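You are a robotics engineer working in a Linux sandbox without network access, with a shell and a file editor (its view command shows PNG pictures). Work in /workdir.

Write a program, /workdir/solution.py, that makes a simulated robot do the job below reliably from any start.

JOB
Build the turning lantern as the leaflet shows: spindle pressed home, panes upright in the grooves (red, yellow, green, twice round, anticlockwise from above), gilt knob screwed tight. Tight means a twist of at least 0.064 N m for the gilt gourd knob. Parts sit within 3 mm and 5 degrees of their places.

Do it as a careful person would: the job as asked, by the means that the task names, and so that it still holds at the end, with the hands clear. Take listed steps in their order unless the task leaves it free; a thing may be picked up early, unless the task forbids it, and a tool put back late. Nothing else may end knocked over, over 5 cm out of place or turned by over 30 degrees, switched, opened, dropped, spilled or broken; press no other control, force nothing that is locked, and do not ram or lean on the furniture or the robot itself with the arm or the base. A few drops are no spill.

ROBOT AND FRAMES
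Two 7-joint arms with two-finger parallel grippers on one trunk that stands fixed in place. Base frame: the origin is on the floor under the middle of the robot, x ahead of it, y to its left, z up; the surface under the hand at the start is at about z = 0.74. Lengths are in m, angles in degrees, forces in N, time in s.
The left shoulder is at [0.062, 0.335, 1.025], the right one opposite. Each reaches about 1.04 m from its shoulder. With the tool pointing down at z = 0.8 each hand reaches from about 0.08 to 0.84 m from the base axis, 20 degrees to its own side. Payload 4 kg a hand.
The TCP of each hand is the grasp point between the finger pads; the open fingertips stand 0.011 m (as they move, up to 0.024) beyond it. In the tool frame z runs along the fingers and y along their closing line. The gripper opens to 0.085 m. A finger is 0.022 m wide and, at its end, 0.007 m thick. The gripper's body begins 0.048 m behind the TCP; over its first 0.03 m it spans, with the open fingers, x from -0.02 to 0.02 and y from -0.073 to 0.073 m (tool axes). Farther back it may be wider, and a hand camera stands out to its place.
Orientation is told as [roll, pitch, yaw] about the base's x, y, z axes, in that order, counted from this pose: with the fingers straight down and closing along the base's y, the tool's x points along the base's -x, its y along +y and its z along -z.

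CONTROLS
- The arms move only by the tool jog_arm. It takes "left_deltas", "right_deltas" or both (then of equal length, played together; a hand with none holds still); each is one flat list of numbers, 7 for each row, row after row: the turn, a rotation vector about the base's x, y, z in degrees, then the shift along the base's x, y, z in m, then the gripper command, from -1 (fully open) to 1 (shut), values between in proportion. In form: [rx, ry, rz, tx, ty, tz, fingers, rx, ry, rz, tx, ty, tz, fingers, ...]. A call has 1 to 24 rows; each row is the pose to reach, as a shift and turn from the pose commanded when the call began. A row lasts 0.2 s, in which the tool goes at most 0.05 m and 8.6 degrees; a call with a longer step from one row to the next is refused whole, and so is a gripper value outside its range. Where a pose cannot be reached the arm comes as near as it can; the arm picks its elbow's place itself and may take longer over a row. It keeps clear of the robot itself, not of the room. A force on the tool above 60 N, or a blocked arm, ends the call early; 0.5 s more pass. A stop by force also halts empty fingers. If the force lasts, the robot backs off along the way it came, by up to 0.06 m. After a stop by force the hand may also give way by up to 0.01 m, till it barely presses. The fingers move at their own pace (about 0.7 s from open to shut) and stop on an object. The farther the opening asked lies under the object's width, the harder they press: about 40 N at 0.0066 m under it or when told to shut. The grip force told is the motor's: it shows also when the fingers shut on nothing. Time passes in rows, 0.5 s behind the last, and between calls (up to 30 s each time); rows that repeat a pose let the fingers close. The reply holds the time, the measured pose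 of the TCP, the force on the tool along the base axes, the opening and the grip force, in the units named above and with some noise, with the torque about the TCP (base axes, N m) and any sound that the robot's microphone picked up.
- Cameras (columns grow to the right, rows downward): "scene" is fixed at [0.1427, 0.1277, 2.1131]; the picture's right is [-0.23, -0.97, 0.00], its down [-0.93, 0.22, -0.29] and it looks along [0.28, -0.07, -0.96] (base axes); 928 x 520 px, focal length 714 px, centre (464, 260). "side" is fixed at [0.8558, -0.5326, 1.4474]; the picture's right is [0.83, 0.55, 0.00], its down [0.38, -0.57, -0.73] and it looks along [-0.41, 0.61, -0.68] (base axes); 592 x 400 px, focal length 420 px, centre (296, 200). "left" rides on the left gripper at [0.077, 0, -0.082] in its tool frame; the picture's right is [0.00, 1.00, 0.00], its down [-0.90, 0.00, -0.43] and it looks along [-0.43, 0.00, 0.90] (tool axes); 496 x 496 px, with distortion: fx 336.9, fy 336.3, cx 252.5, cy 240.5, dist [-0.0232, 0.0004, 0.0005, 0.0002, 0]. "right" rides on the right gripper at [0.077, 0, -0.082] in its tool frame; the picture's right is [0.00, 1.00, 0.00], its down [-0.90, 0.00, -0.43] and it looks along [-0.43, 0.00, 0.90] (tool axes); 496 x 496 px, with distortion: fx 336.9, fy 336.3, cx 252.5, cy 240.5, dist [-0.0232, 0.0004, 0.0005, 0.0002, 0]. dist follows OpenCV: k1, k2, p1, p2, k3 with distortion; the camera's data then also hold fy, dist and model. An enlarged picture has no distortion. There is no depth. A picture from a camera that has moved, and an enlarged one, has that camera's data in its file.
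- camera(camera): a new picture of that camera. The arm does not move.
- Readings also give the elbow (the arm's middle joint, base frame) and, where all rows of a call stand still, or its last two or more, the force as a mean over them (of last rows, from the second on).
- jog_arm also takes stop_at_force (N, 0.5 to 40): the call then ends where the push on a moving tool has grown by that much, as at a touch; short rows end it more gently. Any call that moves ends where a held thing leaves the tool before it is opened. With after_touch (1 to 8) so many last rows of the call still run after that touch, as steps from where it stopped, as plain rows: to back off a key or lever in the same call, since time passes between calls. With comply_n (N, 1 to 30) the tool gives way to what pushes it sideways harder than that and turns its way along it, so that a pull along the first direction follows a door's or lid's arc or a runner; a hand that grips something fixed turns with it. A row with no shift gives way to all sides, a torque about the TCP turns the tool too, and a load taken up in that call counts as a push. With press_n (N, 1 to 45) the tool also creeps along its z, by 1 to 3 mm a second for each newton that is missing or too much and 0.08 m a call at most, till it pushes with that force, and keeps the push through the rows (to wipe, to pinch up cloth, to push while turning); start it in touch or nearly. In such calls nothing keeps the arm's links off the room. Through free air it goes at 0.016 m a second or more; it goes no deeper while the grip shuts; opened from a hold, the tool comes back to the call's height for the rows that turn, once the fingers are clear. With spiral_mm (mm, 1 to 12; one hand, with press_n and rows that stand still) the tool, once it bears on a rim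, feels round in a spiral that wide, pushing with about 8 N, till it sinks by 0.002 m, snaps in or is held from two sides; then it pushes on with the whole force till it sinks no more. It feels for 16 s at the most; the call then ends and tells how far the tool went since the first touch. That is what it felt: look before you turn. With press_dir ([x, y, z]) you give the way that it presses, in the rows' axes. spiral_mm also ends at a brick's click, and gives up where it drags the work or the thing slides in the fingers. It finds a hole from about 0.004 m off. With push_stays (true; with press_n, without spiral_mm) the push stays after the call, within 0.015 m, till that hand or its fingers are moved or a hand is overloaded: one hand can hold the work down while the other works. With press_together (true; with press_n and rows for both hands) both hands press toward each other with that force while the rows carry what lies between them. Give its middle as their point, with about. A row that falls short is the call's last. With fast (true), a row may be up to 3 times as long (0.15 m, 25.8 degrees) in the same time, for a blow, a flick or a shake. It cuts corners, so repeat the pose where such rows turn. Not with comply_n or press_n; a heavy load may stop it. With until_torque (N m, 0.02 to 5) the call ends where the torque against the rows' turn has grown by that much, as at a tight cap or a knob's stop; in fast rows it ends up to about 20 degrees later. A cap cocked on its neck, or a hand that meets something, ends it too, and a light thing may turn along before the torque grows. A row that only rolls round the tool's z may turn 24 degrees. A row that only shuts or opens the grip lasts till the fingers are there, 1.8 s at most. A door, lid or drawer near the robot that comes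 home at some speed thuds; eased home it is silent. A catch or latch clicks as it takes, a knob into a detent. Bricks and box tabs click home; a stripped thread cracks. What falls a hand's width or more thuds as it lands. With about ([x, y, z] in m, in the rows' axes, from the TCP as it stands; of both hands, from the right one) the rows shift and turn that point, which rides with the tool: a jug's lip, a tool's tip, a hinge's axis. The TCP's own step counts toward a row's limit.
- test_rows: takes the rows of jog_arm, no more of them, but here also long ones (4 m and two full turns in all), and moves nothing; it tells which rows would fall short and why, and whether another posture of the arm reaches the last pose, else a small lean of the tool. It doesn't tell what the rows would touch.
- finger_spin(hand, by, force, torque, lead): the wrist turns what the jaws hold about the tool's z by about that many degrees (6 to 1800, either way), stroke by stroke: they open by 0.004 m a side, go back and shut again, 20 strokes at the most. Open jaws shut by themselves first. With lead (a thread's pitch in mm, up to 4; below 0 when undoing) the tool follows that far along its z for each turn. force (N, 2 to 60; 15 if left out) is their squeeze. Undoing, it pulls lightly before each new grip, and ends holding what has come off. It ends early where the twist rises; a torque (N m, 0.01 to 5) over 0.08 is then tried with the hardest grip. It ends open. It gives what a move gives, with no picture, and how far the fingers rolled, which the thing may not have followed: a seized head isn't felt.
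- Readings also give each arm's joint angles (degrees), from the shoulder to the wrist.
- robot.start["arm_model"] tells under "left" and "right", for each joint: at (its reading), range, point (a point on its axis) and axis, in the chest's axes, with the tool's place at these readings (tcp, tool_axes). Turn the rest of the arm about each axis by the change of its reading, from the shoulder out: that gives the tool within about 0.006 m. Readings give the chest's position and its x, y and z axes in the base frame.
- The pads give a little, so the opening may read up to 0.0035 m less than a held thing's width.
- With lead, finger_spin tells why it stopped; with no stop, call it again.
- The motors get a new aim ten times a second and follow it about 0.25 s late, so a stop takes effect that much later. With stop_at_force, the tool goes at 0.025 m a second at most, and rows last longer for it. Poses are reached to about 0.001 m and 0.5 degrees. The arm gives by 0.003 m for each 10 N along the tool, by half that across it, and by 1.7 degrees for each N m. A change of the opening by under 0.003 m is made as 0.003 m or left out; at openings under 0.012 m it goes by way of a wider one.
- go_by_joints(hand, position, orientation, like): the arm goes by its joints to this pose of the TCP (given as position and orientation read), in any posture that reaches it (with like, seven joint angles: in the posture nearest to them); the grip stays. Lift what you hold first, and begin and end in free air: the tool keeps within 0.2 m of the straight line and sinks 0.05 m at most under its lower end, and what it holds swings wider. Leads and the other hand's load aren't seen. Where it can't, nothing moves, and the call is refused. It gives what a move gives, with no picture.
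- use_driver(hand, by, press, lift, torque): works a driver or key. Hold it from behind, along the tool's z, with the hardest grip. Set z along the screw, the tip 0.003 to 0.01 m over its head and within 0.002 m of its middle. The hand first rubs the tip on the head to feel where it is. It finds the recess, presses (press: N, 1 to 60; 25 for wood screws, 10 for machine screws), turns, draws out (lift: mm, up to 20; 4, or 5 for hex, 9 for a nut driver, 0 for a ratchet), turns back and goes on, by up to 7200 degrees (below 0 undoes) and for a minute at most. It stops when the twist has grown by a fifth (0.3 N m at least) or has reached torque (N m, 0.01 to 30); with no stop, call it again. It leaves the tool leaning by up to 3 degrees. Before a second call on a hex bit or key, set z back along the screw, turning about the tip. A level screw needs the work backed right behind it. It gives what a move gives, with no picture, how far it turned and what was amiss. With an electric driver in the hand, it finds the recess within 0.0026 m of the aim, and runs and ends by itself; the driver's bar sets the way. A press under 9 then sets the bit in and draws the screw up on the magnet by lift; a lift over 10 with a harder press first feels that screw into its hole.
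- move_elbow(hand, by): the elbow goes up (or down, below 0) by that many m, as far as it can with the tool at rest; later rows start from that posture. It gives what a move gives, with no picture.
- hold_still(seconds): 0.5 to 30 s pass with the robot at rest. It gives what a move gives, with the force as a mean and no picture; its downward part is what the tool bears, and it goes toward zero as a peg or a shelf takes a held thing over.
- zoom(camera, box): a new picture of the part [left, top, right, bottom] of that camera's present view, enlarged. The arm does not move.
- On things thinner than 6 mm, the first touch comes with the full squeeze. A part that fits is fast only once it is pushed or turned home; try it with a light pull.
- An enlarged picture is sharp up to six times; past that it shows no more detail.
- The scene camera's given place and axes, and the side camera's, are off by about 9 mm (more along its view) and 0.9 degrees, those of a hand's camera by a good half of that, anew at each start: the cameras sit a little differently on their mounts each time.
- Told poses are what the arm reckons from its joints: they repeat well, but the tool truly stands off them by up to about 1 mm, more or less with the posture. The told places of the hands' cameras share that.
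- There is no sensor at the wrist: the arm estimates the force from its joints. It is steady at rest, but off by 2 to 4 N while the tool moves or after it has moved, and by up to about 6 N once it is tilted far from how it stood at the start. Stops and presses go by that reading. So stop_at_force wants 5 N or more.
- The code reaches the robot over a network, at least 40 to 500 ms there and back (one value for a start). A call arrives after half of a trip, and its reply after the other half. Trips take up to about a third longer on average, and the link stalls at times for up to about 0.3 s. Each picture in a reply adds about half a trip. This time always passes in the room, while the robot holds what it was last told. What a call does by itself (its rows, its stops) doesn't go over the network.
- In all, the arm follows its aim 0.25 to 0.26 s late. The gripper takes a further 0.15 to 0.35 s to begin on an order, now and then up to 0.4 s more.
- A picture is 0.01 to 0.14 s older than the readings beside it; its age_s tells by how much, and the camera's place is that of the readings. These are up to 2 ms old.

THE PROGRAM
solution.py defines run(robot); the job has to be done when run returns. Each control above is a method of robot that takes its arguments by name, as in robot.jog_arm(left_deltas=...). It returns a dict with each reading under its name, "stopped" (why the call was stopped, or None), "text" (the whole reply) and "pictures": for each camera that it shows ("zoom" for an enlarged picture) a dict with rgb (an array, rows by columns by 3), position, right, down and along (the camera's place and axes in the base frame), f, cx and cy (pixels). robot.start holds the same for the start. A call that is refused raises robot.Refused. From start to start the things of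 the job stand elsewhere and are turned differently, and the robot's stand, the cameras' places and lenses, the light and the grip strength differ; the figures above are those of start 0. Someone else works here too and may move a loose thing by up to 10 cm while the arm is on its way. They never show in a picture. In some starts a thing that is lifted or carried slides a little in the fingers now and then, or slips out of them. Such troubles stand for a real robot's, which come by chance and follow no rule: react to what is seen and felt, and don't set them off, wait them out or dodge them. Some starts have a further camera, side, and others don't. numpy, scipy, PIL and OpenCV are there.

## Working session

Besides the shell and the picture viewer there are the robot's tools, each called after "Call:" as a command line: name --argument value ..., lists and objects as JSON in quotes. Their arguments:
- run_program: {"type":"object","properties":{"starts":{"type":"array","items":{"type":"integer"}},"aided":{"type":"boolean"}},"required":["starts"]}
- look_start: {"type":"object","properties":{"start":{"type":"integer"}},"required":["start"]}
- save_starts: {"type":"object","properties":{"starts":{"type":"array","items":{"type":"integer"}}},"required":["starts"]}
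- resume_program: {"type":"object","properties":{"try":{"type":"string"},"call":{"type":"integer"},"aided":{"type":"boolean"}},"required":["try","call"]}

Start 0 reads:
time_s: 0.0
left_position: [0.4541, 0.0742, 1.0631]
left_orientation: [0.0, -0.1, 0.0]
left_wrist_force: [0.0, 0.0, 0.0]
left_ft_torque: [0.0, 0.0, 0.0]
left_opening: 0.0851
left_gripper_force: 0.1
left_joint angles: [20.0, 23.5, -20.2, 75.1, 8.0, 82.7, 140.3]
left_elbow: [0.218, 0.279, 1.4111]
right_position: [0.5143, -0.3743, 0.9947]
right_orientation: [0.0, 0.0, -0.1]
right_wrist_force: [0.0, 0.0, 0.0]
right_ft_torque: [0.0, 0.0, 0.0]
right_opening: 0.0851
right_gripper_force: 0.1
right_joint angles: [37.5, 37.4, 74.8, 89.3, -36.4, 81.4, -140.2]
right_elbow: [0.2729, -0.1799, 1.355]
chest position: [0.0001, 0.0001, 1.0247]
chest axes: [[1.0, -0.0004, 0.0], [0.0004, 1.0, 0.0], [0.0, 0.0, 1.0]]
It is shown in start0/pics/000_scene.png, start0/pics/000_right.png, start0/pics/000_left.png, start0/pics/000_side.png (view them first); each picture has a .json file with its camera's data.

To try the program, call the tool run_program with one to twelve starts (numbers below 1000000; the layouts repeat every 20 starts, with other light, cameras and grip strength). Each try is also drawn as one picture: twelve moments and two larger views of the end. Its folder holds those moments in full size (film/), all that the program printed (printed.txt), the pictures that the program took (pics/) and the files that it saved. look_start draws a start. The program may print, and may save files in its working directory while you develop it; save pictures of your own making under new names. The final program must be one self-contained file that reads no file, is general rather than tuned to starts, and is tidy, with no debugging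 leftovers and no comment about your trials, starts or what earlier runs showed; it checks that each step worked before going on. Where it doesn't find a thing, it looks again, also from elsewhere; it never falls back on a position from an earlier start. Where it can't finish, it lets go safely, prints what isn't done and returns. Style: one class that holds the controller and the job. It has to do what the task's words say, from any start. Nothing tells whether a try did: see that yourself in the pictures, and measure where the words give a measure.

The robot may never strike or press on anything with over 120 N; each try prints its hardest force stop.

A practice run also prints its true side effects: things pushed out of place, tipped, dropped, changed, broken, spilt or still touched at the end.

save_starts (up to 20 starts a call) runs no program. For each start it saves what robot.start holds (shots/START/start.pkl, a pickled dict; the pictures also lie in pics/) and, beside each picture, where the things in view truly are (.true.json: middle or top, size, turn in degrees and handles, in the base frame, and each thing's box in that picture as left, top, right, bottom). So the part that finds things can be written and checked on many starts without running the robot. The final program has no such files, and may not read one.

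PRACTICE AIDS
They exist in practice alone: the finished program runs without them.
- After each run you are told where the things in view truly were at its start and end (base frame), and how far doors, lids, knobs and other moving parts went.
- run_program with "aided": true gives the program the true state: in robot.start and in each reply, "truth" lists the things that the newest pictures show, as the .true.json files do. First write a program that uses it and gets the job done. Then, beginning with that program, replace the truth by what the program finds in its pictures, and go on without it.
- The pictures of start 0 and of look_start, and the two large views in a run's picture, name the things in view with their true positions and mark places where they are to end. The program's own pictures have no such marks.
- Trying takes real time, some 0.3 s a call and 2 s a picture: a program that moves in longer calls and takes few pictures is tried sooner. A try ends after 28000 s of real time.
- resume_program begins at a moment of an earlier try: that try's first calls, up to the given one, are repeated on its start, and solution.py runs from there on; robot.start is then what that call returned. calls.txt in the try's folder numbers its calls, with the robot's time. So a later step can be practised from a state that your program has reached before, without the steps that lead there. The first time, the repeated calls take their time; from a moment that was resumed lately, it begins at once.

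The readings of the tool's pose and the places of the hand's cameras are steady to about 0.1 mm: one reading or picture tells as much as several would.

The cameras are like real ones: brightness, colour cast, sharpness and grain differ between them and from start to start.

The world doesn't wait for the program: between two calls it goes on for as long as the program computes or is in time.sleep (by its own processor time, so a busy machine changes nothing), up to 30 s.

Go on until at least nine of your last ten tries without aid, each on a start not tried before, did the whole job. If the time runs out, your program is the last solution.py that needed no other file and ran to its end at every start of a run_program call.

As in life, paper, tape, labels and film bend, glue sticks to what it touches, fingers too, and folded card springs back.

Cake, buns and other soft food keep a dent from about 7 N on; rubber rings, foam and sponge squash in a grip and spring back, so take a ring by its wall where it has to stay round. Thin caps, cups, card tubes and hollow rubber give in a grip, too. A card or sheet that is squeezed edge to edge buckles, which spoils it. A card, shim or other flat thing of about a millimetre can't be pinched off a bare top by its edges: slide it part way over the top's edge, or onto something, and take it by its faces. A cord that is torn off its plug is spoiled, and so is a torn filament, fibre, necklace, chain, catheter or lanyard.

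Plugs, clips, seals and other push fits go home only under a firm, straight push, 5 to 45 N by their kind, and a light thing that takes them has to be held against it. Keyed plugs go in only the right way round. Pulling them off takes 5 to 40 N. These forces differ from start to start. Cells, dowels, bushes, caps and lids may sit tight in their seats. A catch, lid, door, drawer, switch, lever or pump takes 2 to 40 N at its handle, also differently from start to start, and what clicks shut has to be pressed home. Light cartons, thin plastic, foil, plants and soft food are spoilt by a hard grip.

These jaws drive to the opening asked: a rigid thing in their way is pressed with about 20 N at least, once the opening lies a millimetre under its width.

```bash
cd /workdir; ls -laR . | head -60; nproc; free -g; python3 -c "import numpy, scipy, cv2, PIL; print(numpy.__version__, scipy.__version__, cv2.__version__, PIL.__version__)"; for f in start0/pics/*.json; do echo $f; cat $f; echo; done
```

```text
.:
total 16
drwxr-xr-x  4 agent agent 4096 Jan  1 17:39 .
drwxr-xr-x 22 root  root  4096 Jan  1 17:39 ..
drwxr-xr-x  2 agent agent 4096 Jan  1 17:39 pics
drwxr-xr-x  3 agent agent 4096 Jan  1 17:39 start0

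./pics:
total 8
drwxr-xr-x 2 agent agent 4096 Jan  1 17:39 .
drwxr-xr-x 4 agent agent 4096 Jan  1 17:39 ..

./start0:
total 12
drwxr-xr-x 3 agent agent 4096 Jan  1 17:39 .
drwxr-xr-x 4 agent agent 4096 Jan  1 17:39 ..
drwxr-xr-x 2 agent agent 4096 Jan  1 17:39 pics

./start0/pics:
total 1892
drwxr-xr-x 2 agent agent   4096 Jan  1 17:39 .
drwxr-xr-x 3 agent agent   4096 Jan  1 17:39 ..
-rw-r--r-- 1 agent agent    269 Jan  1  1970 000_left.json
-rw-r--r-- 1 agent agent 389931 Jan  1  1970 000_left.png
-rw-r--r-- 1 agent agent    274 Jan  1  1970 000_right.json
-rw-r--r-- 1 agent agent 366387 Jan  1  1970 000_right.png
-rw-r--r-- 1 agent agent    198 Jan  1  1970 000_scene.json
-rw-r--r-- 1 agent agent 736524 Jan  1  1970 000_scene.png
-rw-r--r-- 1 agent agent    197 Jan  1  1970 000_side.json
-rw-r--r-- 1 agent agent 412392 Jan  1  1970 000_side.png
2
               total        used        free      shared  buff/cache   available
Mem:               3           0           3           0           0           3
Swap:              0           0           0
2.3.5 1.16.1 4.12.0 12.3.0
start0/pics/000_left.json
{"position": [0.3777, 0.0742, 1.1452], "right": [0.002, 1.0, -0.001], "down": [0.9029, -0.0014, 0.43], "along": [0.43, -0.0017, -0.9029], "f": 336.9, "cx": 252.5, "cy": 240.5, "fy": 336.3, "dist": [-0.0232, 0.0004, 0.0005, 0.0002, 0], "model": "radial", "age_s": 0.097}
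start0/pics/000_right.json
{"position": [0.4372, -0.3745, 1.0761], "right": [0.0035, 1.0, -0.0005], "down": [0.9033, -0.003, 0.4291], "along": [0.4291, -0.002, -0.9033], "f": 336.9, "cx": 252.5, "cy": 240.5, "fy": 336.3, "dist": [-0.0232, 0.0004, 0.0005, 0.0002, 0], "model": "radial", "age_s": 0.105}
start0/pics/000_scene.json
{"position": [0.1427, 0.1277, 2.1131], "right": [-0.2277, -0.9737, 0.0], "down": [-0.9333, 0.2183, -0.2853], "along": [0.2778, -0.065, -0.9584], "f": 714.3, "cx": 464.0, "cy": 260.0, "age_s": 0.127}
start0/pics/000_side.json
{"position": [0.8558, -0.5326, 1.4474], "right": [0.8333, 0.5528, 0.0], "down": [0.375, -0.5653, -0.7347], "along": [-0.4061, 0.6123, -0.6784], "f": 420.0, "cx": 296.0, "cy": 200.0, "age_s": 0.107}
```

View /workdir/start0/pics/000_scene.png

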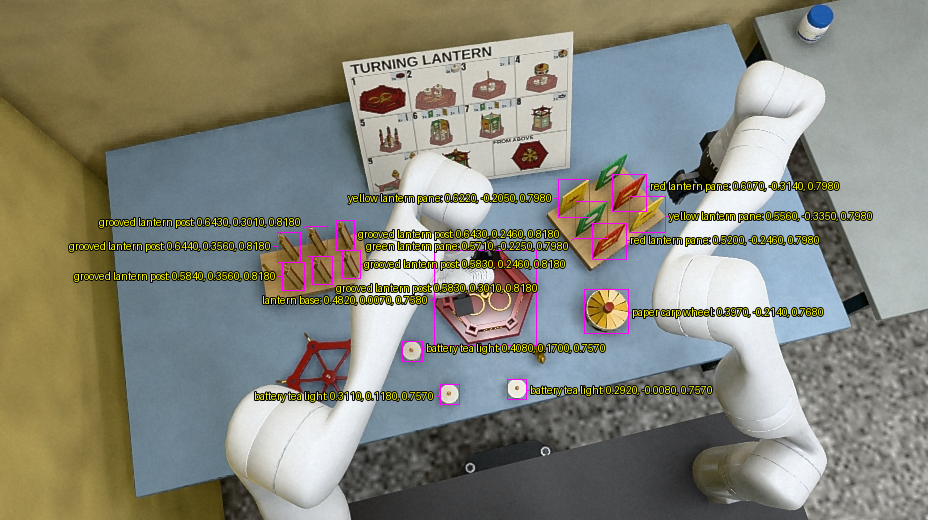

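View /workdir/start0/pics/000_right.png

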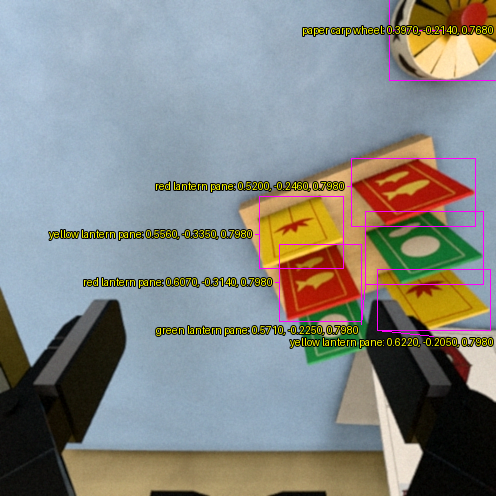

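View /workdir/start0/pics/000_left.png

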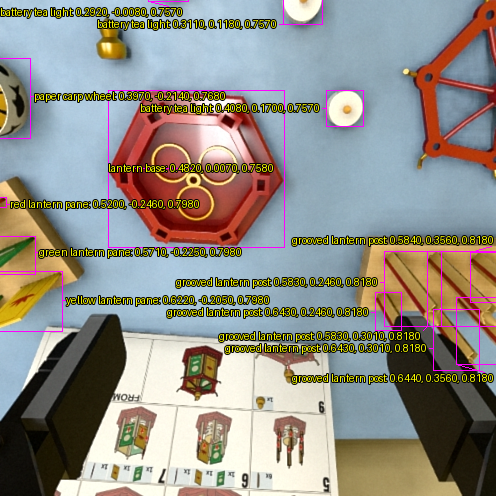

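View /workdir/start0/pics/000_side.png

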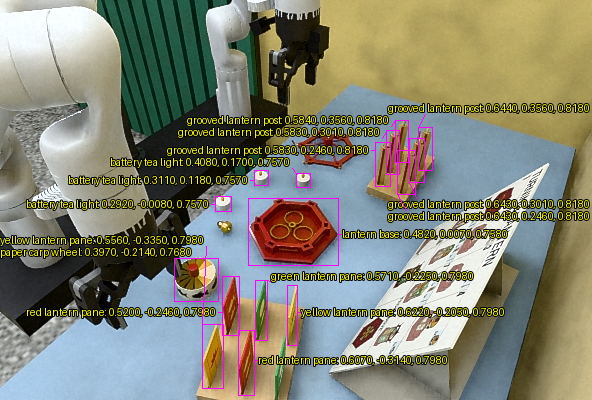

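Call:
save_starts --starts '[0,1,2,3,4,5,6,7,8,9,10,11,12,13,14,15,16,17,18,19]'

```text
shots/0: start.pkl, pics/000_scene.true.json, pics/000_right.true.json, pics/000_left.true.json, pics/000_side.true.json
shots/1: start.pkl, pics/000_scene.true.json, pics/000_right.true.json, pics/000_left.true.json, pics/000_side.true.json
shots/2: start.pkl, pics/000_scene.true.json, pics/000_right.true.json, pics/000_left.true.json, pics/000_side.true.json
shots/3: start.pkl, pics/000_scene.true.json, pics/000_right.true.json, pics/000_left.true.json, pics/000_side.true.json
shots/4: start.pkl, pics/000_scene.true.json, pics/000_right.true.json, pics/000_left.true.json, pics/000_side.true.json
shots/5: start.pkl, pics/000_scene.true.json, pics/000_right.true.json, pics/000_left.true.json, pics/000_side.true.json
shots/6: start.pkl, pics/000_scene.true.json, pics/000_right.true.json, pics/000_left.true.json, pics/000_side.true.json
shots/7: start.pkl, pics/000_scene.true.json, pics/000_right.true.json, pics/000_left.true.json, pics/000_side.true.json
shots/8: start.pkl, pics/000_scene.true.json, pics/000_right.true.json, pics/000_left.true.json, pics/000_side.true.json
shots/9: start.pkl, pics/000_scene.true.json, pics/000_right.true.json, pics/000_left.true.json, pics/000_side.true.json
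shots/10: start.pkl, pics/000_scene.true.json, pics/000_right.true.json, pics/000_left.true.json, pics/000_side.true.json
shots/11: start.pkl, pics/000_scene.true.json, pics/000_right.true.json, pics/000_left.true.json, pics/000_side.true.json
shots/12: start.pkl, pics/000_scene.true.json, pics/000_right.true.json, pics/000_left.true.json, pics/000_side.true.json
shots/13: start.pkl, pics/000_scene.true.json, pics/000_right.true.json, pics/000_left.true.json, pics/000_side.true.json
shots/14: start.pkl, pics/000_scene.true.json, pics/000_right.true.json, pics/000_left.true.json, pics/000_side.true.json
shots/15: start.pkl, pics/000_scene.true.json, pics/000_right.true.json, pics/000_left.true.json, pics/000_side.true.json
shots/16: start.pkl, pics/000_scene.true.json, pics/000_right.true.json, pics/000_left.true.json, pics/000_side.true.json
shots/17: start.pkl, pics/000_scene.true.json, pics/000_right.true.json, pics/000_left.true.json, pics/000_side.true.json
shots/18: start.pkl, pics/000_scene.true.json, pics/000_right.true.json, pics/000_left.true.json, pics/000_side.true.json
shots/19: start.pkl, pics/000_scene.true.json, pics/000_right.true.json, pics/000_left.true.json, pics/000_side.true.json
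```

```bash
cd /workdir; ls -R shots | head -40; cat shots/0/pics/*scene.true.json
```

```text
shots:
0
1
10
11
12
13
14
15
16
17
18
19
2
3
4
5
6
7
8
9

shots/0:
pics
start.pkl

shots/0/pics:
000_left.json
000_left.png
000_left.true.json
000_right.json
000_right.png
000_right.true.json
000_scene.json
000_scene.png
000_scene.true.json
000_side.json
000_side.png
000_side.true.json

{"time_s": 0.0, "things": [{"name": "lantern base", "centre": [0.482, 0.007, 0.758], "size": [0.204, 0.177, 0.036], "yaw": -93.0, "tilt": 0, "foot_top_z": [0.74, 0.776], "box": [434, 250, 536, 345]}, {"name": "battery tea light", "centre": [0.292, -0.008, 0.757], "size": [0.036, 0.036, 0.035], "yaw": -157.0, "tilt": 0, "foot_top_z": [0.74, 0.775], "box": [507, 379, 526, 399]}, {"name": "battery tea light", "centre": [0.408, 0.17, 0.757], "size": [0.036, 0.036, 0.035], "yaw": 96.0, "tilt": 0, "foot_top_z": [0.74, 0.775], "box": [402, 341, 422, 361]}, {"name": "battery tea light", "centre": [0.311, 0.118, 0.757], "size": [0.036, 0.036, 0.035], "yaw": 123.0, "tilt": 0, "foot_top_z": [0.74, 0.775], "box": [440, 384, 459, 404]}, {"name": "paper carp wheel", "centre": [0.397, -0.214, 0.768], "size": [0.08, 0.08, 0.057], "yaw": 144.0, "tilt": 0, "foot_top_z": [0.74, 0.797], "box": [584, 289, 628, 333]}, {"name": "grooved lantern post", "centre": [0.584, 0.356, 0.818], "size": [0.015, 0.024, 0.145], "yaw": -90.0, "tilt": 0, "foot_top_z": [0.746, 0.891], "box": [282, 262, 304, 290]}, {"name": "grooved lantern post", "centre": [0.583, 0.301, 0.818], "size": [0.015, 0.024, 0.145], "yaw": -90.0, "tilt": 0, "foot_top_z": [0.746, 0.891], "box": [312, 256, 332, 284]}, {"name": "grooved lantern post", "centre": [0.583, 0.246, 0.818], "size": [0.015, 0.024, 0.145], "yaw": -90.0, "tilt": 0, "foot_top_z": [0.746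, 0.891], "box": [342, 250, 360, 278]}, {"name": "grooved lantern post", "centre": [0.644, 0.356, 0.818], "size": [0.015, 0.024, 0.145], "yaw": -90.0, "tilt": 0, "foot_top_z": [0.746, 0.891], "box": [277, 232, 300, 262]}, {"name": "grooved lantern post", "centre": [0.643, 0.301, 0.818], "size": [0.015, 0.024, 0.145], "yaw": -90.0, "tilt": 0, "foot_top_z": [0.746, 0.891], "box": [307, 226, 327, 256]}, {"name": "grooved lantern post", "centre": [0.643, 0.246, 0.818], "size": [0.015, 0.024, 0.145], "yaw": -90.0, "tilt": 0, "foot_top_z": [0.746, 0.891], "box": [336, 220, 354, 250]}, {"name": "red lantern pane", "centre": [0.52, -0.246, 0.798], "size": [0.064, 0.003, 0.108], "yaw": -68.0, "tilt": 2, "foot_top_z": [0.744, 0.852], "box": [592, 223, 626, 259]}, {"name": "yellow lantern pane", "centre": [0.556, -0.335, 0.798], "size": [0.064, 0.003, 0.108], "yaw": -68.0, "tilt": 2, "foot_top_z": [0.744, 0.852], "box": [629, 196, 665, 232]}, {"name": "green lantern pane", "centre": [0.571, -0.225, 0.798], "size": [0.064, 0.003, 0.108], "yaw": -68.0, "tilt": 2, "foot_top_z": [0.744, 0.852], "box": [575, 201, 607, 238]}, {"name": "red lantern pane", "centre": [0.607, -0.314, 0.798], "size": [0.064, 0.003, 0.108], "yaw": -68.0, "tilt": 2, "foot_top_z": [0.744, 0.852], "box": [612, 174, 646, 211]}, {"name": "yellow lantern pane", "centre": [0.622, -0.205, 0.798], "size": [0.064, 0.003, 0.108], "yaw": -68.0, "tilt": 2, "foot_top_z": [0.744, 0.852], "box": [558, 179, 589, 217]}]}
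```

```bash
cd /workdir; mkdir -p v; cat > mont.py <<'E'
import sys, cv2, numpy as np
def mont(files, cols, out, scale=1.0):
    ims=[cv2.imread(f) if isinstance(f,str) else f for f in files]
    ims=[cv2.resize(i,None,fx=scale,fy=scale,interpolation=cv2.INTER_AREA if scale<1 else cv2.INTER_CUBIC) for i in ims]
    h=max(i.shape[0] for i in ims); w=max(i.shape[1] for i in ims)
    rows=(len(ims)+cols-1)//cols
    M=np.zeros((rows*h,cols*w,3),np.uint8)
    for k,i in enumerate(ims):
        M[k//cols*h:k//cols*h+i.shape[0],k%cols*w:k%cols*w+i.shape[1]]=i
    cv2.imwrite(out,M)
if __name__=='__main__':
    mont(sys.argv[4:],int(sys.argv[2]),sys.argv[1],float(sys.argv[3]))
E
python3 mont.py v/a.png 2 1 shots/{0,1,2,3,4,5}/pics/000_scene.png
python3 - <<'E'
import json,glob,pickle
for s in range(20):
    d={}
    for f in glob.glob(f'shots/{s}/pics/*.true.json'):
        for t in json.load(open(f))['things']:
            d[(t['name'],tuple(t['centre']))]=t
    from collections import Counter
    print(s,dict(Counter(k[0] for k in d)))
p=pickle.load(open('shots/0/start.pkl','rb'))
for k,v in p.items():
    if k=='pictures': print({c:{a:(b.shape if hasattr(b,'shape') else b) for a,b in x.items()} for c,x in v.items()})
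    else: print(k,repr(v))
E
```

```text
0 {'lantern base': 1, 'battery tea light': 3, 'paper carp wheel': 1, 'grooved lantern post': 6, 'red lantern pane': 2, 'yellow lantern pane': 2, 'green lantern pane': 1}
1 {'lantern base': 1, 'battery tea light': 3, 'paper carp wheel': 1, 'grooved lantern post': 6, 'red lantern pane': 2, 'yellow lantern pane': 2, 'green lantern pane': 1}
2 {'lantern base': 1, 'battery tea light': 3, 'paper carp wheel': 1, 'grooved lantern post': 6, 'red lantern pane': 2, 'yellow lantern pane': 2, 'green lantern pane': 1}
3 {'lantern base': 1, 'battery tea light': 3, 'paper carp wheel': 1, 'grooved lantern post': 6, 'red lantern pane': 2, 'yellow lantern pane': 2, 'green lantern pane': 1}
4 {'lantern base': 1, 'battery tea light': 3, 'paper carp wheel': 1, 'grooved lantern post': 6, 'red lantern pane': 2, 'yellow lantern pane': 2, 'green lantern pane': 1}
5 {'lantern base': 1, 'battery tea light': 3, 'paper carp wheel': 1, 'grooved lantern post': 6, 'red lantern pane': 2, 'yellow lantern pane': 2, 'green lantern pane': 1}
6 {'lantern base': 1, 'battery tea light': 3, 'paper carp wheel': 1, 'grooved lantern post': 6, 'red lantern pane': 2, 'yellow lantern pane': 2, 'green lantern pane': 1}
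7 {'lantern base': 1, 'battery tea light': 3, 'paper carp wheel': 1, 'grooved lantern post': 6, 'red lantern pane': 2, 'yellow lantern pane': 2, 'green lantern pane': 1}
8 {'lantern base': 1, 'battery tea light': 3, 'paper carp wheel': 1, 'grooved lantern post': 6, 'red lantern pane': 2, 'yellow lantern pane': 2, 'green lantern pane': 1}
9 {'lantern base': 1, 'battery tea light': 3, 'paper carp wheel': 1, 'grooved lantern post': 6, 'red lantern pane': 2, 'yellow lantern pane': 2, 'green lantern pane': 1}
10 {'lantern base': 1, 'battery tea light': 3, 'paper carp wheel': 1, 'grooved lantern post': 6, 'red lantern pane': 2, 'yellow lantern pane': 2, 'green lantern pane': 1}
11 {'lantern base': 1, 'battery tea light': 3, 'paper carp wheel': 1, 'grooved lantern post': 6, 'red lantern pane': 2, 'yellow lantern pane': 2, 'green lantern pane': 1}
12 {'lantern base': 1, 'battery tea light': 3, 'paper carp wheel': 1, 'grooved lantern post': 6, 'red lantern pane': 2, 'yellow lantern pane': 2, 'green lantern pane': 1}
13 {'lantern base': 1, 'battery tea light': 3, 'paper carp wheel': 1, 'grooved lantern post': 6, 'red lantern pane': 2, 'yellow lantern pane': 2, 'green lantern pane': 1}
14 {'lantern base': 1, 'battery tea light': 3, 'paper carp wheel': 1, 'grooved lantern post': 6, 'red lantern pane': 2, 'yellow lantern pane': 2, 'green lantern pane': 1}
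15 {'lantern base': 1, 'battery tea light': 3, 'paper carp wheel': 1, 'grooved lantern post': 6, 'red lantern pane': 2, 'yellow lantern pane': 2, 'green lantern pane': 1}
16 {'lantern base': 1, 'battery tea light': 3, 'paper carp wheel': 1, 'grooved lantern post': 6, 'red lantern pane': 2, 'yellow lantern pane': 2, 'green lantern pane': 1}
17 {'lantern base': 1, 'battery tea light': 3, 'paper carp wheel': 1, 'grooved lantern post': 6, 'red lantern pane': 2, 'yellow lantern pane': 2, 'green lantern pane': 1}
18 {'lantern base': 1, 'battery tea light': 3, 'paper carp wheel': 1, 'grooved lantern post': 6, 'red lantern pane': 2, 'yellow lantern pane': 2, 'green lantern pane': 1}
19 {'lantern base': 1, 'battery tea light': 3, 'paper carp wheel': 1, 'grooved lantern post': 6, 'red lantern pane': 2, 'yellow lantern pane': 2, 'green lantern pane': 1}
stopped None
text 'time_s: 0.0\nleft_position: [0.4541, 0.0742, 1.0631]\nleft_orientation: [0.0, -0.1, 0.0]\nleft_wrist_force: [0.0, 0.0, 0.0]\nleft_ft_torque: [0.0, 0.0, 0.0]\nleft_opening: 0.0851\nleft_gripper_force: 0.1\nleft_joint angles: [20.0, 23.5, -20.2, 75.1, 8.0, 82.7, 140.3]\nleft_elbow: [0.218, 0.279, 1.4111]\nright_position: [0.5143, -0.3743, 0.9947]\nright_orientation: [0.0, 0.0, -0.1]\nright_wrist_force: [0.0, 0.0, 0.0]\nright_ft_torque: [0.0, 0.0, 0.0]\nright_opening: 0.0851\nright_gripper_force: 0.1\nright_joint angles: [37.5, 37.4, 74.8, 89.3, -36.4, 81.4, -140.2]\nright_elbow: [0.2729, -0.1799, 1.355]\nchest position: [0.0001, 0.0001, 1.0247]\nchest axes: [[1.0, -0.0004, 0.0], [0.0004, 1.0, 0.0], [0.0, 0.0, 1.0]]'
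time_s 0.0
left_position [0.4541, 0.0742, 1.0631]
left_orientation [0.0, -0.1, 0.0]
left_wrist_force [0.0, 0.0, 0.0]
left_ft_torque [0.0, 0.0, 0.0]
left_opening 0.0851
left_gripper_force 0.1
left_joint angles [20.0, 23.5, -20.2, 75.1, 8.0, 82.7, 140.3]
left_elbow [0.218, 0.279, 1.4111]
right_position [0.5143, -0.3743, 0.9947]
right_orientation [0.0, 0.0, -0.1]
right_wrist_force [0.0, 0.0, 0.0]
right_ft_torque [0.0, 0.0, 0.0]
right_opening 0.0851
right_gripper_force 0.1
right_joint angles [37.5, 37.4, 74.8, 89.3, -36.4, 81.4, -140.2]
right_elbow [0.2729, -0.1799, 1.355]
chest position [0.0001, 0.0001, 1.0247]
chest axes [[1.0, -0.0004, 0.0], [0.0004, 1.0, 0.0], [0.0, 0.0, 1.0]]
{'scene': {'position': (3,), 'right': (3,), 'down': (3,), 'along': (3,), 'f': 714.3, 'cx': 464.0, 'cy': 260.0, 'age_s': 0.127, 'rgb': (520, 928, 3)}, 'right': {'position': (3,), 'right': (3,), 'down': (3,), 'along': (3,), 'f': 336.9, 'cx': 252.5, 'cy': 240.5, 'fy': 336.3, 'dist': (5,), 'model': 'radial', 'age_s': 0.105, 'rgb': (496, 496, 3)}, 'left': {'position': (3,), 'right': (3,), 'down': (3,), 'along': (3,), 'f': 336.9, 'cx': 252.5, 'cy': 240.5, 'fy': 336.3, 'dist': (5,), 'model': 'radial', 'age_s': 0.097, 'rgb': (496, 496, 3)}, 'side': {'position': (3,), 'right': (3,), 'down': (3,), 'along': (3,), 'f': 420.0, 'cx': 296.0, 'cy': 200.0, 'age_s': 0.107, 'rgb': (400, 592, 3)}}
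arm_model {'left': {'at': [20.02, 23.52, -20.18, 75.14, 8.0, 82.66, 140.33], 'range': [[-175.0, 175.0], [-126.0, 126.0], [-175.0, 175.0], [2.0, 145.0], [-175.0, 175.0], [-117.0, 117.0], [-175.0, 175.0]], 'point': [[0.06, 0.33, -0.1284], [0.0618, 0.335, 0.0], [0.1429, 0.3123, 0.1929], [0.2178, 0.2786, 0.3867], [0.373, 0.1417, 0.3611], [0.4538, 0.0745, 0.3477], [0.4539, 0.0744, 0.1802]], 'axis': [[0.0, 0.0, -1.0], [0.3424, 0.9396, 0.0], [0.3749, -0.1366, 0.9169], [0.6186, 0.7736, -0.1377], [0.7636, -0.6331, -0.1268], [0.6383, 0.7698, 0.0005], [0.001, -0.0002, -1.0]], 'slides': [False, False, False, False, False, False, False], 'tcp': [0.454, 0.0743, 0.0382], 'tool_axes': [[-1.0, -0.0001, -0.001], [-0.0001, 1.0, -0.0002], [0.001, -0.0002, -1.0]]}, 'right': {'at': [37.49, 37.42, 74.78, 89.32, -36.38, 81.37, -140.18], 'range': [[-175.0, 175.0], [-126.0, 126.0], [-175.0, 175.0], [2.0, 145.0], [-175.0, 175.0], [-117.0, 117.0], [-175.0, 175.0]], 'point': [[0.06, -0.33, -0.1284], [0.0633, -0.3343, 0.0], [0.1686, -0.2615, 0.1671], [0.2729, -0.1794, 0.3304], [0.4338, -0.3073, 0.2954], [0.5143, -0.3744, 0.2795], [0.5144, -0.3742, 0.112]], 'axis': [[0.0, 0.0, 1.0], [-0.6086, 0.7935, 0.0], [-0.4822, -0.3699, -0.7942], [0.4483, 0.6747, -0.5864], [-0.7584, 0.6343, 0.1501], [0.6416, 0.767, 0.0], [0.0, 0.0, 1.0]], 'slides': [False, False, False, False, False, False, False], 'tcp': [0.5144, -0.3742, -0.03], 'tool_axes': [[-1.0, 0.0017, 0.0], [0.0017, 1.0, 0.0], [0.0, 0.0, -1.0]]}}
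```

View /workdir/v/a.png

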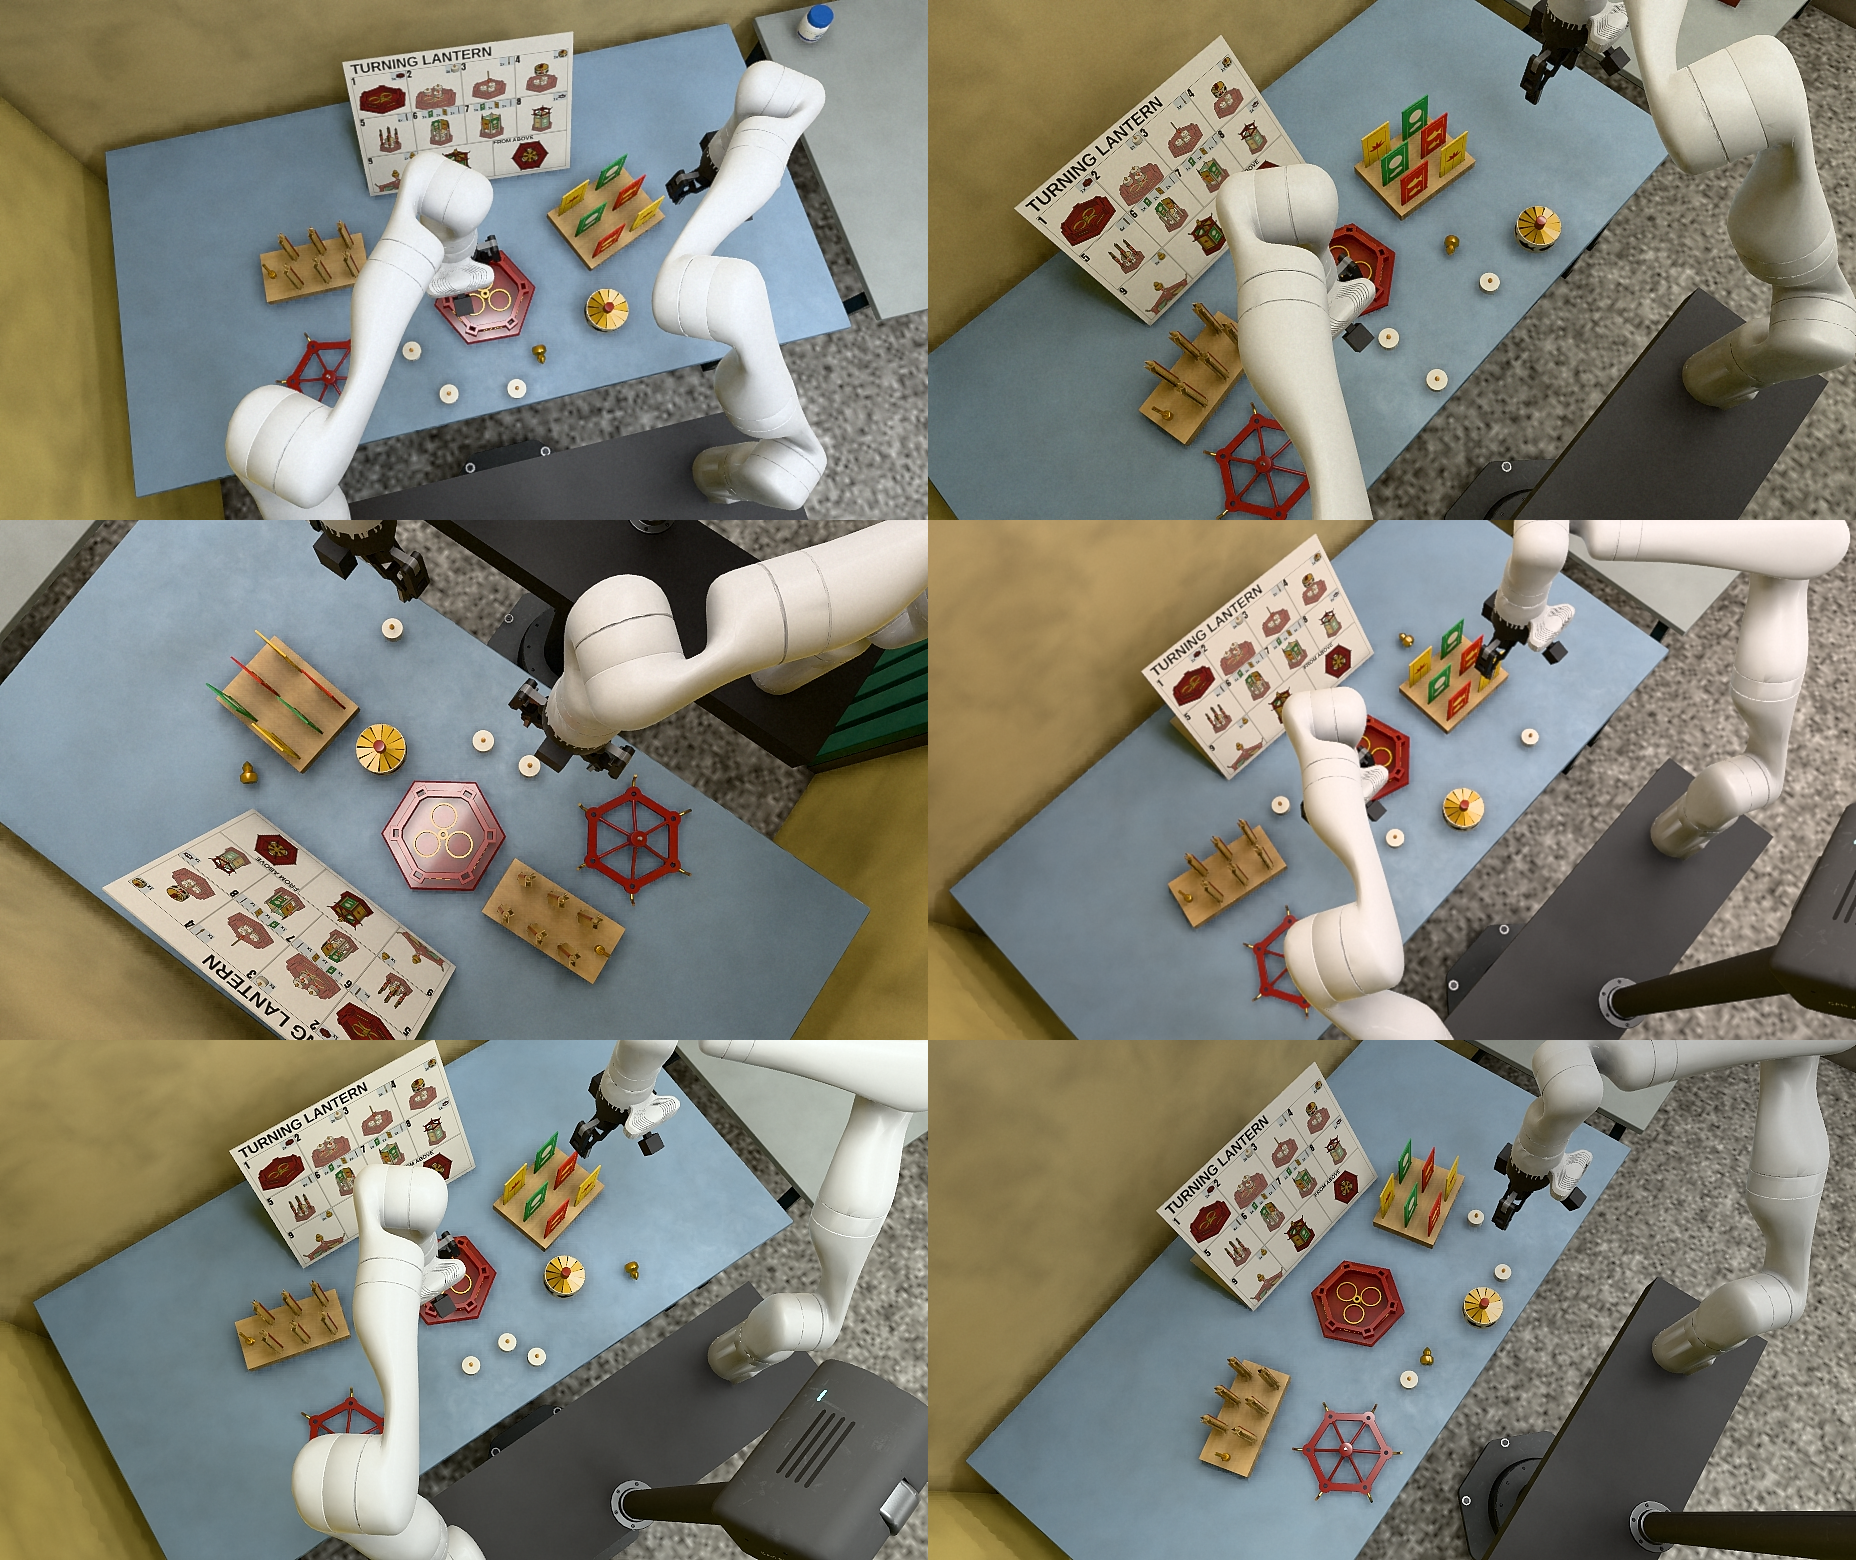

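```bash
cd /workdir; python3 mont.py v/a.png 2 1 shots/{6,7,8,9,10,11,12,13}/pics/000_scene.png;  python3 mont.py v/b.png 2 1 shots/{14,15,16,17,18,19}/pics/000_scene.png
python3 - <<'E'
import json,glob,pickle
for s in range(20):
    d={}
    for f in glob.glob(f'shots/{s}/pics/*.true.json'):
        for t in json.load(open(f))['things']:
            d[(t['name'],tuple(t['centre']))]=t
    p=pickle.load(open(f'shots/{s}/start.pkl','rb'))
    print(s,p['left_position'],p['left_orientation'],p['right_position'],p['right_orientation'],p['chest position'],list(p['pictures']),p['pictures']['scene']['position'],p['pictures']['scene']['f'],p['pictures']['left']['f'],p['pictures']['left']['rgb'].shape)
    print('   ',' '.join(f"{k[0].split()[0][:3]}{k[0].split()[-1][:2]}({t['centre'][0]:.3f},{t['centre'][1]:.3f},{t['yaw']:.0f})" for k,t in d.items() if 'post' not in k[0] and 'pane' not in k[0]))
    P=[t for k,t in d.items() if 'post' in k[0]]; Q=[t for k,t in d.items() if 'pane' in k[0]]
    import numpy as np
    print('    posts',np.mean([t['centre'] for t in P],0).round(3),set(t['yaw'] for t in P),'panes',np.mean([t['centre'] for t in Q],0).round(3),set(t['yaw'] for t in Q))
E
```

```text
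0 [0.4541, 0.0742, 1.0631] [0.0, -0.1, 0.0] [0.5143, -0.3743, 0.9947] [0.0, 0.0, -0.1] [0.0001, 0.0001, 1.0247] ['scene', 'right', 'left', 'side'] [0.1427 0.1277 2.1131] 714.3 336.9 (496, 496, 3)
    lanba(0.482,0.007,-93) batli(0.292,-0.008,-157) batli(0.408,0.170,96) batli(0.311,0.118,123) papwh(0.397,-0.214,144)
    posts [0.613 0.301 0.818] {-90.0} panes [ 0.575 -0.265  0.798] {-68.0}
1 [0.536, 0.0881, 0.9983] [-0.1, 0.1, 0.2] [0.5476, -0.4263, 1.0252] [0.0, -0.1, -0.1] [0.0001, 0.0, 1.0249] ['scene', 'right', 'left', 'side'] [0.2711 0.2112 1.7832] 616.0 336.9 (496, 496, 3)
    lanba(0.651,-0.043,6) batli(0.395,-0.010,126) batli(0.504,-0.007,2) batli(0.443,-0.207,-21) papwh(0.445,-0.348,38)
    posts [0.691 0.234 0.818] {-80.0} panes [ 0.7   -0.287  0.798] {-97.0}
2 [0.4483, 0.1027, 1.0406] [0.0, 0.0, 0.0] [0.418, -0.1916, 1.0788] [0.1, 0.0, 0.0] [0.0, 0.0, 1.0249] ['scene', 'right', 'left', 'side'] [0.6342 0.0908 1.7899] 631.2 336.9 (496, 496, 3)
    lanba(0.617,0.037,4) batli(0.444,0.085,-4) batli(0.386,-0.238,31) batli(0.454,0.000,6) papwh(0.564,-0.127,17)
    posts [0.626 0.236 0.818] {-87.0} panes [ 0.584 -0.291  0.798] {-95.0}
3 [0.5311, 0.1166, 0.9848] [0.0, 0.0, 0.0] [0.4854, -0.2443, 1.0524] [0.0, -0.1, -0.1] [-0.0, -0.0, 1.0246] ['scene', 'right', 'left', 'side'] [0.1958 0.3689 2.1184] 714.3 336.9 (496, 496, 3)
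    lanba(0.620,-0.031,-108) batli(0.676,0.161,159) batli(0.461,0.055,-71) batli(0.403,-0.296,113) papwh(0.400,-0.079,59)
    posts [0.642 0.31  0.818] {-102.0} panes [ 0.594 -0.275  0.798] {-93.0}
4 [0.4364, 0.1437, 1.08] [0.0, 0.0, -0.3] [0.4789, -0.2566, 1.061] [0.1, 0.0, -0.1] [0.0, -0.0001, 1.0247] ['scene', 'right', 'left', 'side'] [0.1264 0.2773 2.1187] 714.3 336.9 (496, 496, 3)
    lanba(0.504,0.050,124) batli(0.273,-0.008,-91) batli(0.330,0.108,-104) batli(0.328,0.023,101) papwh(0.375,-0.148,-90)
    posts [0.578 0.34  0.818] {-104.0} panes [ 0.525 -0.219  0.798] {-76.0}
5 [0.4518, 0.5957, 1.0928] [-0.1, 0.0, 0.0] [0.4697, -0.2736, 1.0047] [0.1, -0.1, -0.1] [-0.0002, -0.0001, 1.0248] ['scene', 'right', 'left', 'side'] [0.3521 0.2566 1.8818] 568.8 336.9 (496, 496, 3)
    lanba(0.654,-0.034,24) batli(0.470,0.040,-124) batli(0.440,-0.269,108) batli(0.559,-0.347,-15) papwh(0.432,-0.173,38)
    posts [0.691 0.266 0.818] {-74.0} panes [ 0.675 -0.303  0.798] {-78.0}
6 [0.5271, 0.133, 1.0011] [0.0, -0.1, 0.0] [0.5049, -0.2836, 1.0549] [0.0, -0.1, 0.0] [0.0001, -0.0001, 1.0248] ['scene', 'right', 'left', 'side'] [ 0.178  -0.1619  1.7659] 465.0 336.9 (496, 496, 3)
    lanba(0.521,0.063,-178) batli(0.327,0.113,-88) batli(0.473,-0.094,-135) batli(0.252,0.115,41) papwh(0.313,-0.001,-178)
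    posts [0.562 0.284 0.818] {-80.0} panes [ 0.373 -0.254  0.798] {-110.0}
7 [0.5374, 0.08, 1.024] [0.0, -0.1, -0.1] [0.5286, -0.4123, 1.0007] [0.0, -0.1, 0.0] [0.0, -0.0, 1.0248] ['scene', 'right', 'left', 'side'] [0.0375 0.0058 1.7533] 635.6 336.9 (496, 496, 3)
    lanba(0.466,-0.018,-86) batli(0.330,-0.080,-45) batli(0.587,-0.169,-70) batli(0.267,-0.049,-4) papwh(0.297,-0.253,59)
    posts [0.537 0.252 0.818] {-78.0} panes [ 0.456 -0.319  0.798] {-96.0}
8 [0.4479, 0.1041, 1.0636] [0.0, 0.0, 0.0] [0.542, -0.429, 1.0416] [-0.1, -0.1, 0.0] [-0.0, 0.0, 1.025] ['scene', 'right', 'left', 'side'] [0.256  0.1889 1.8452] 498.3 336.9 (496, 496, 3)
    lanba(0.516,-0.050,164) batli(0.275,0.097,-48) batli(0.492,0.161,7) batli(0.371,0.157,-54) papwh(0.288,-0.160,103)
    posts [0.543 0.318 0.818] {-96.0} panes [ 0.425 -0.269  0.798] {-96.0}
9 [0.4385, 0.1372, 1.0713] [0.0, 0.0, -0.1] [0.4322, -0.3299, 1.0524] [0.0, -0.1, -0.1] [-0.0001, -0.0002, 1.0248] ['scene', 'right', 'left', 'side'] [ 0.3256 -0.1122  1.7832] 445.3 336.9 (496, 496, 3)
    lanba(0.620,-0.009,18) batli(0.415,-0.085,-83) batli(0.443,0.019,123) batli(0.435,-0.321,119) papwh(0.394,-0.189,149)
    posts [0.655 0.242 0.818] {-81.0} panes [ 0.562 -0.273  0.798] {-99.0}
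10 [0.5059, 0.1981, 1.0106] [0.0, 0.0, 0.0] [0.4916, -0.2311, 1.0069] [0.0, -0.1, -0.1] [-0.0001, 0.0001, 1.0248] ['scene', 'right', 'left', 'side'] [0.3725 0.1735 1.8308] 688.8 336.9 (496, 496, 3)
    lanba(0.639,0.065,146) batli(0.458,-0.016,-84) batli(0.449,0.089,-5) batli(0.383,0.191,-105) papwh(0.476,-0.188,-38)
    posts [0.681 0.349 0.818] {-88.0} panes [ 0.637 -0.228  0.798] {-94.0}
11 [0.4201, 0.1883, 1.0758] [-0.2, -0.1, 0.0] [0.5196, -0.1599, 1.0077] [0.0, 0.0, -0.1] [0.0, 0.0, 1.0248] ['scene', 'right', 'left', 'side'] [0.0971 0.1161 1.7576] 673.3 336.9 (496, 496, 3)
    lanba(0.585,0.092,90) batli(0.382,0.142,106) batli(0.371,0.206,173) batli(0.442,0.017,18) papwh(0.379,-0.100,-88)
    posts [0.573 0.395 0.818] {-95.0} panes [ 0.517 -0.176  0.798] {-93.0}
12 [0.5416, 0.0468, 1.0629] [0.0, 0.0, 0.0] [0.5807, -0.5159, 0.9895] [0.0, 0.0, 0.0] [0.0, -0.0001, 1.0248] ['scene', 'right', 'left', 'side'] [ 0.0749 -0.0906  1.7685] 693.7 336.9 (496, 496, 3)
    lanba(0.496,-0.063,90) batli(0.237,-0.291,-74) batli(0.251,-0.095,1) batli(0.266,-0.407,85) papwh(0.374,-0.246,133)
    posts [0.581 0.195 0.818] {-90.0} panes [ 0.521 -0.353  0.798] {-94.0}
13 [0.4938, 0.2273, 1.0434] [0.1, 0.0, 0.0] [0.517, -0.1665, 1.0094] [0.0, 0.0, 0.1] [0.0001, 0.0, 1.0248] ['scene', 'right', 'left', 'side'] [ 0.6153 -0.0438  2.1544] 714.3 336.9 (496, 496, 3)
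    lanba(0.622,0.133,-21) batli(0.406,0.160,-38) batli(0.414,-0.012,-102) batli(0.355,-0.023,1) papwh(0.412,-0.122,-97)
    posts [0.657 0.389 0.818] {-95.0} panes [ 0.582 -0.179  0.798] {-92.0}
14 [0.5032, 0.2064, 1.0086] [0.0, -0.1, 0.0] [0.4448, -0.1163, 1.0474] [0.0, 0.0, -0.1] [-0.0001, 0.0, 1.0249] ['scene', 'right', 'left', 'side'] [0.6437 0.0935 2.1439] 714.3 336.9 (496, 496, 3)
    lanba(0.603,0.150,149) batli(0.394,0.103,93) batli(0.421,0.170,-161) batli(0.605,-0.015,-69) papwh(0.465,-0.109,-11)
    posts [0.669 0.402 0.818] {-73.0} panes [ 0.629 -0.155  0.798] {-111.0}
15 [0.4492, 0.0992, 1.0394] [0.0, 0.0, 0.0] [0.4513, -0.3023, 1.0667] [0.1, 0.0, -0.1] [-0.0001, -0.0, 1.0247] ['scene', 'right', 'left', 'side'] [0.5727 0.0097 1.8127] 519.2 336.9 (496, 496, 3)
    lanba(0.458,-0.044,-177) batli(0.404,-0.217,12) batli(0.523,-0.181,-37) batli(0.309,-0.096,-15) papwh(0.296,-0.206,-23)
    posts [0.568 0.264 0.818] {-69.0} panes [ 0.531 -0.32   0.798] {-83.0}
16 [0.4465, 0.6038, 1.0723] [-0.1, 0.0, 0.0] [0.452, -0.3014, 1.0683] [0.0, 0.0, 0.0] [0.0002, 0.0, 1.0248] ['scene', 'right', 'left', 'side'] [0.2984 0.2044 1.8629] 622.7 336.9 (496, 496, 3)
    lanba(0.630,-0.030,-90) batli(0.472,0.044,53) batli(0.618,0.118,153) batli(0.519,-0.304,143) papwh(0.460,-0.108,134)
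    posts [0.722 0.263 0.818] {-87.0} panes [ 0.678 -0.305  0.798] {-68.0}
17 [0.5327, 0.1092, 1.0277] [0.0, -0.1, -0.1] [0.5234, -0.4018, 1.0484] [-0.1, -0.2, -0.3] [0.0001, -0.0001, 1.0249] ['scene', 'right', 'left', 'side'] [ 0.2145 -0.0159  1.8031] 521.3 336.9 (496, 496, 3)
    lanba(0.530,-0.079,-66) batli(0.431,0.108,102) batli(0.334,-0.065,-52) batli(0.321,0.104,-75) papwh(0.311,-0.170,-69)
    posts [0.554 0.241 0.818] {-115.0} panes [ 0.461 -0.312  0.798] {-88.0}
18 [0.5382, 0.0753, 0.9934] [-0.1, 0.0, 0.0] [0.4447, -0.3134, 1.0567] [-0.1, -0.1, -0.3] [-0.0, -0.0, 1.0248] ['scene', 'right', 'left', 'side'] [ 0.1714 -0.0327  1.7911] 664.1 336.9 (496, 496, 3)
    lanba(0.508,-0.088,151) batli(0.292,-0.096,95) batli(0.303,0.003,66) batli(0.373,0.081,-18) papwh(0.370,-0.311,88)
    posts [0.558 0.252 0.818] {-95.0} panes [ 0.533 -0.323  0.798] {-93.0}
19 [0.4373, 0.1416, 1.0721] [0.0, 0.1, -0.1] [0.4974, -0.2185, 1.0039] [0.0, 0.0, -0.1] [0.0001, -0.0001, 1.0246] ['scene', 'right', 'left', 'side'] [0.7163 0.0357 1.7938] 624.6 336.9 (496, 496, 3)
    lanba(0.599,0.039,-90) batli(0.420,0.056,-62) batli(0.642,-0.109,-107) batli(0.553,-0.121,-116) papwh(0.440,-0.132,69)
    posts [0.648 0.303 0.818] {-84.0} panes [ 0.636 -0.273  0.798] {-96.0}
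```

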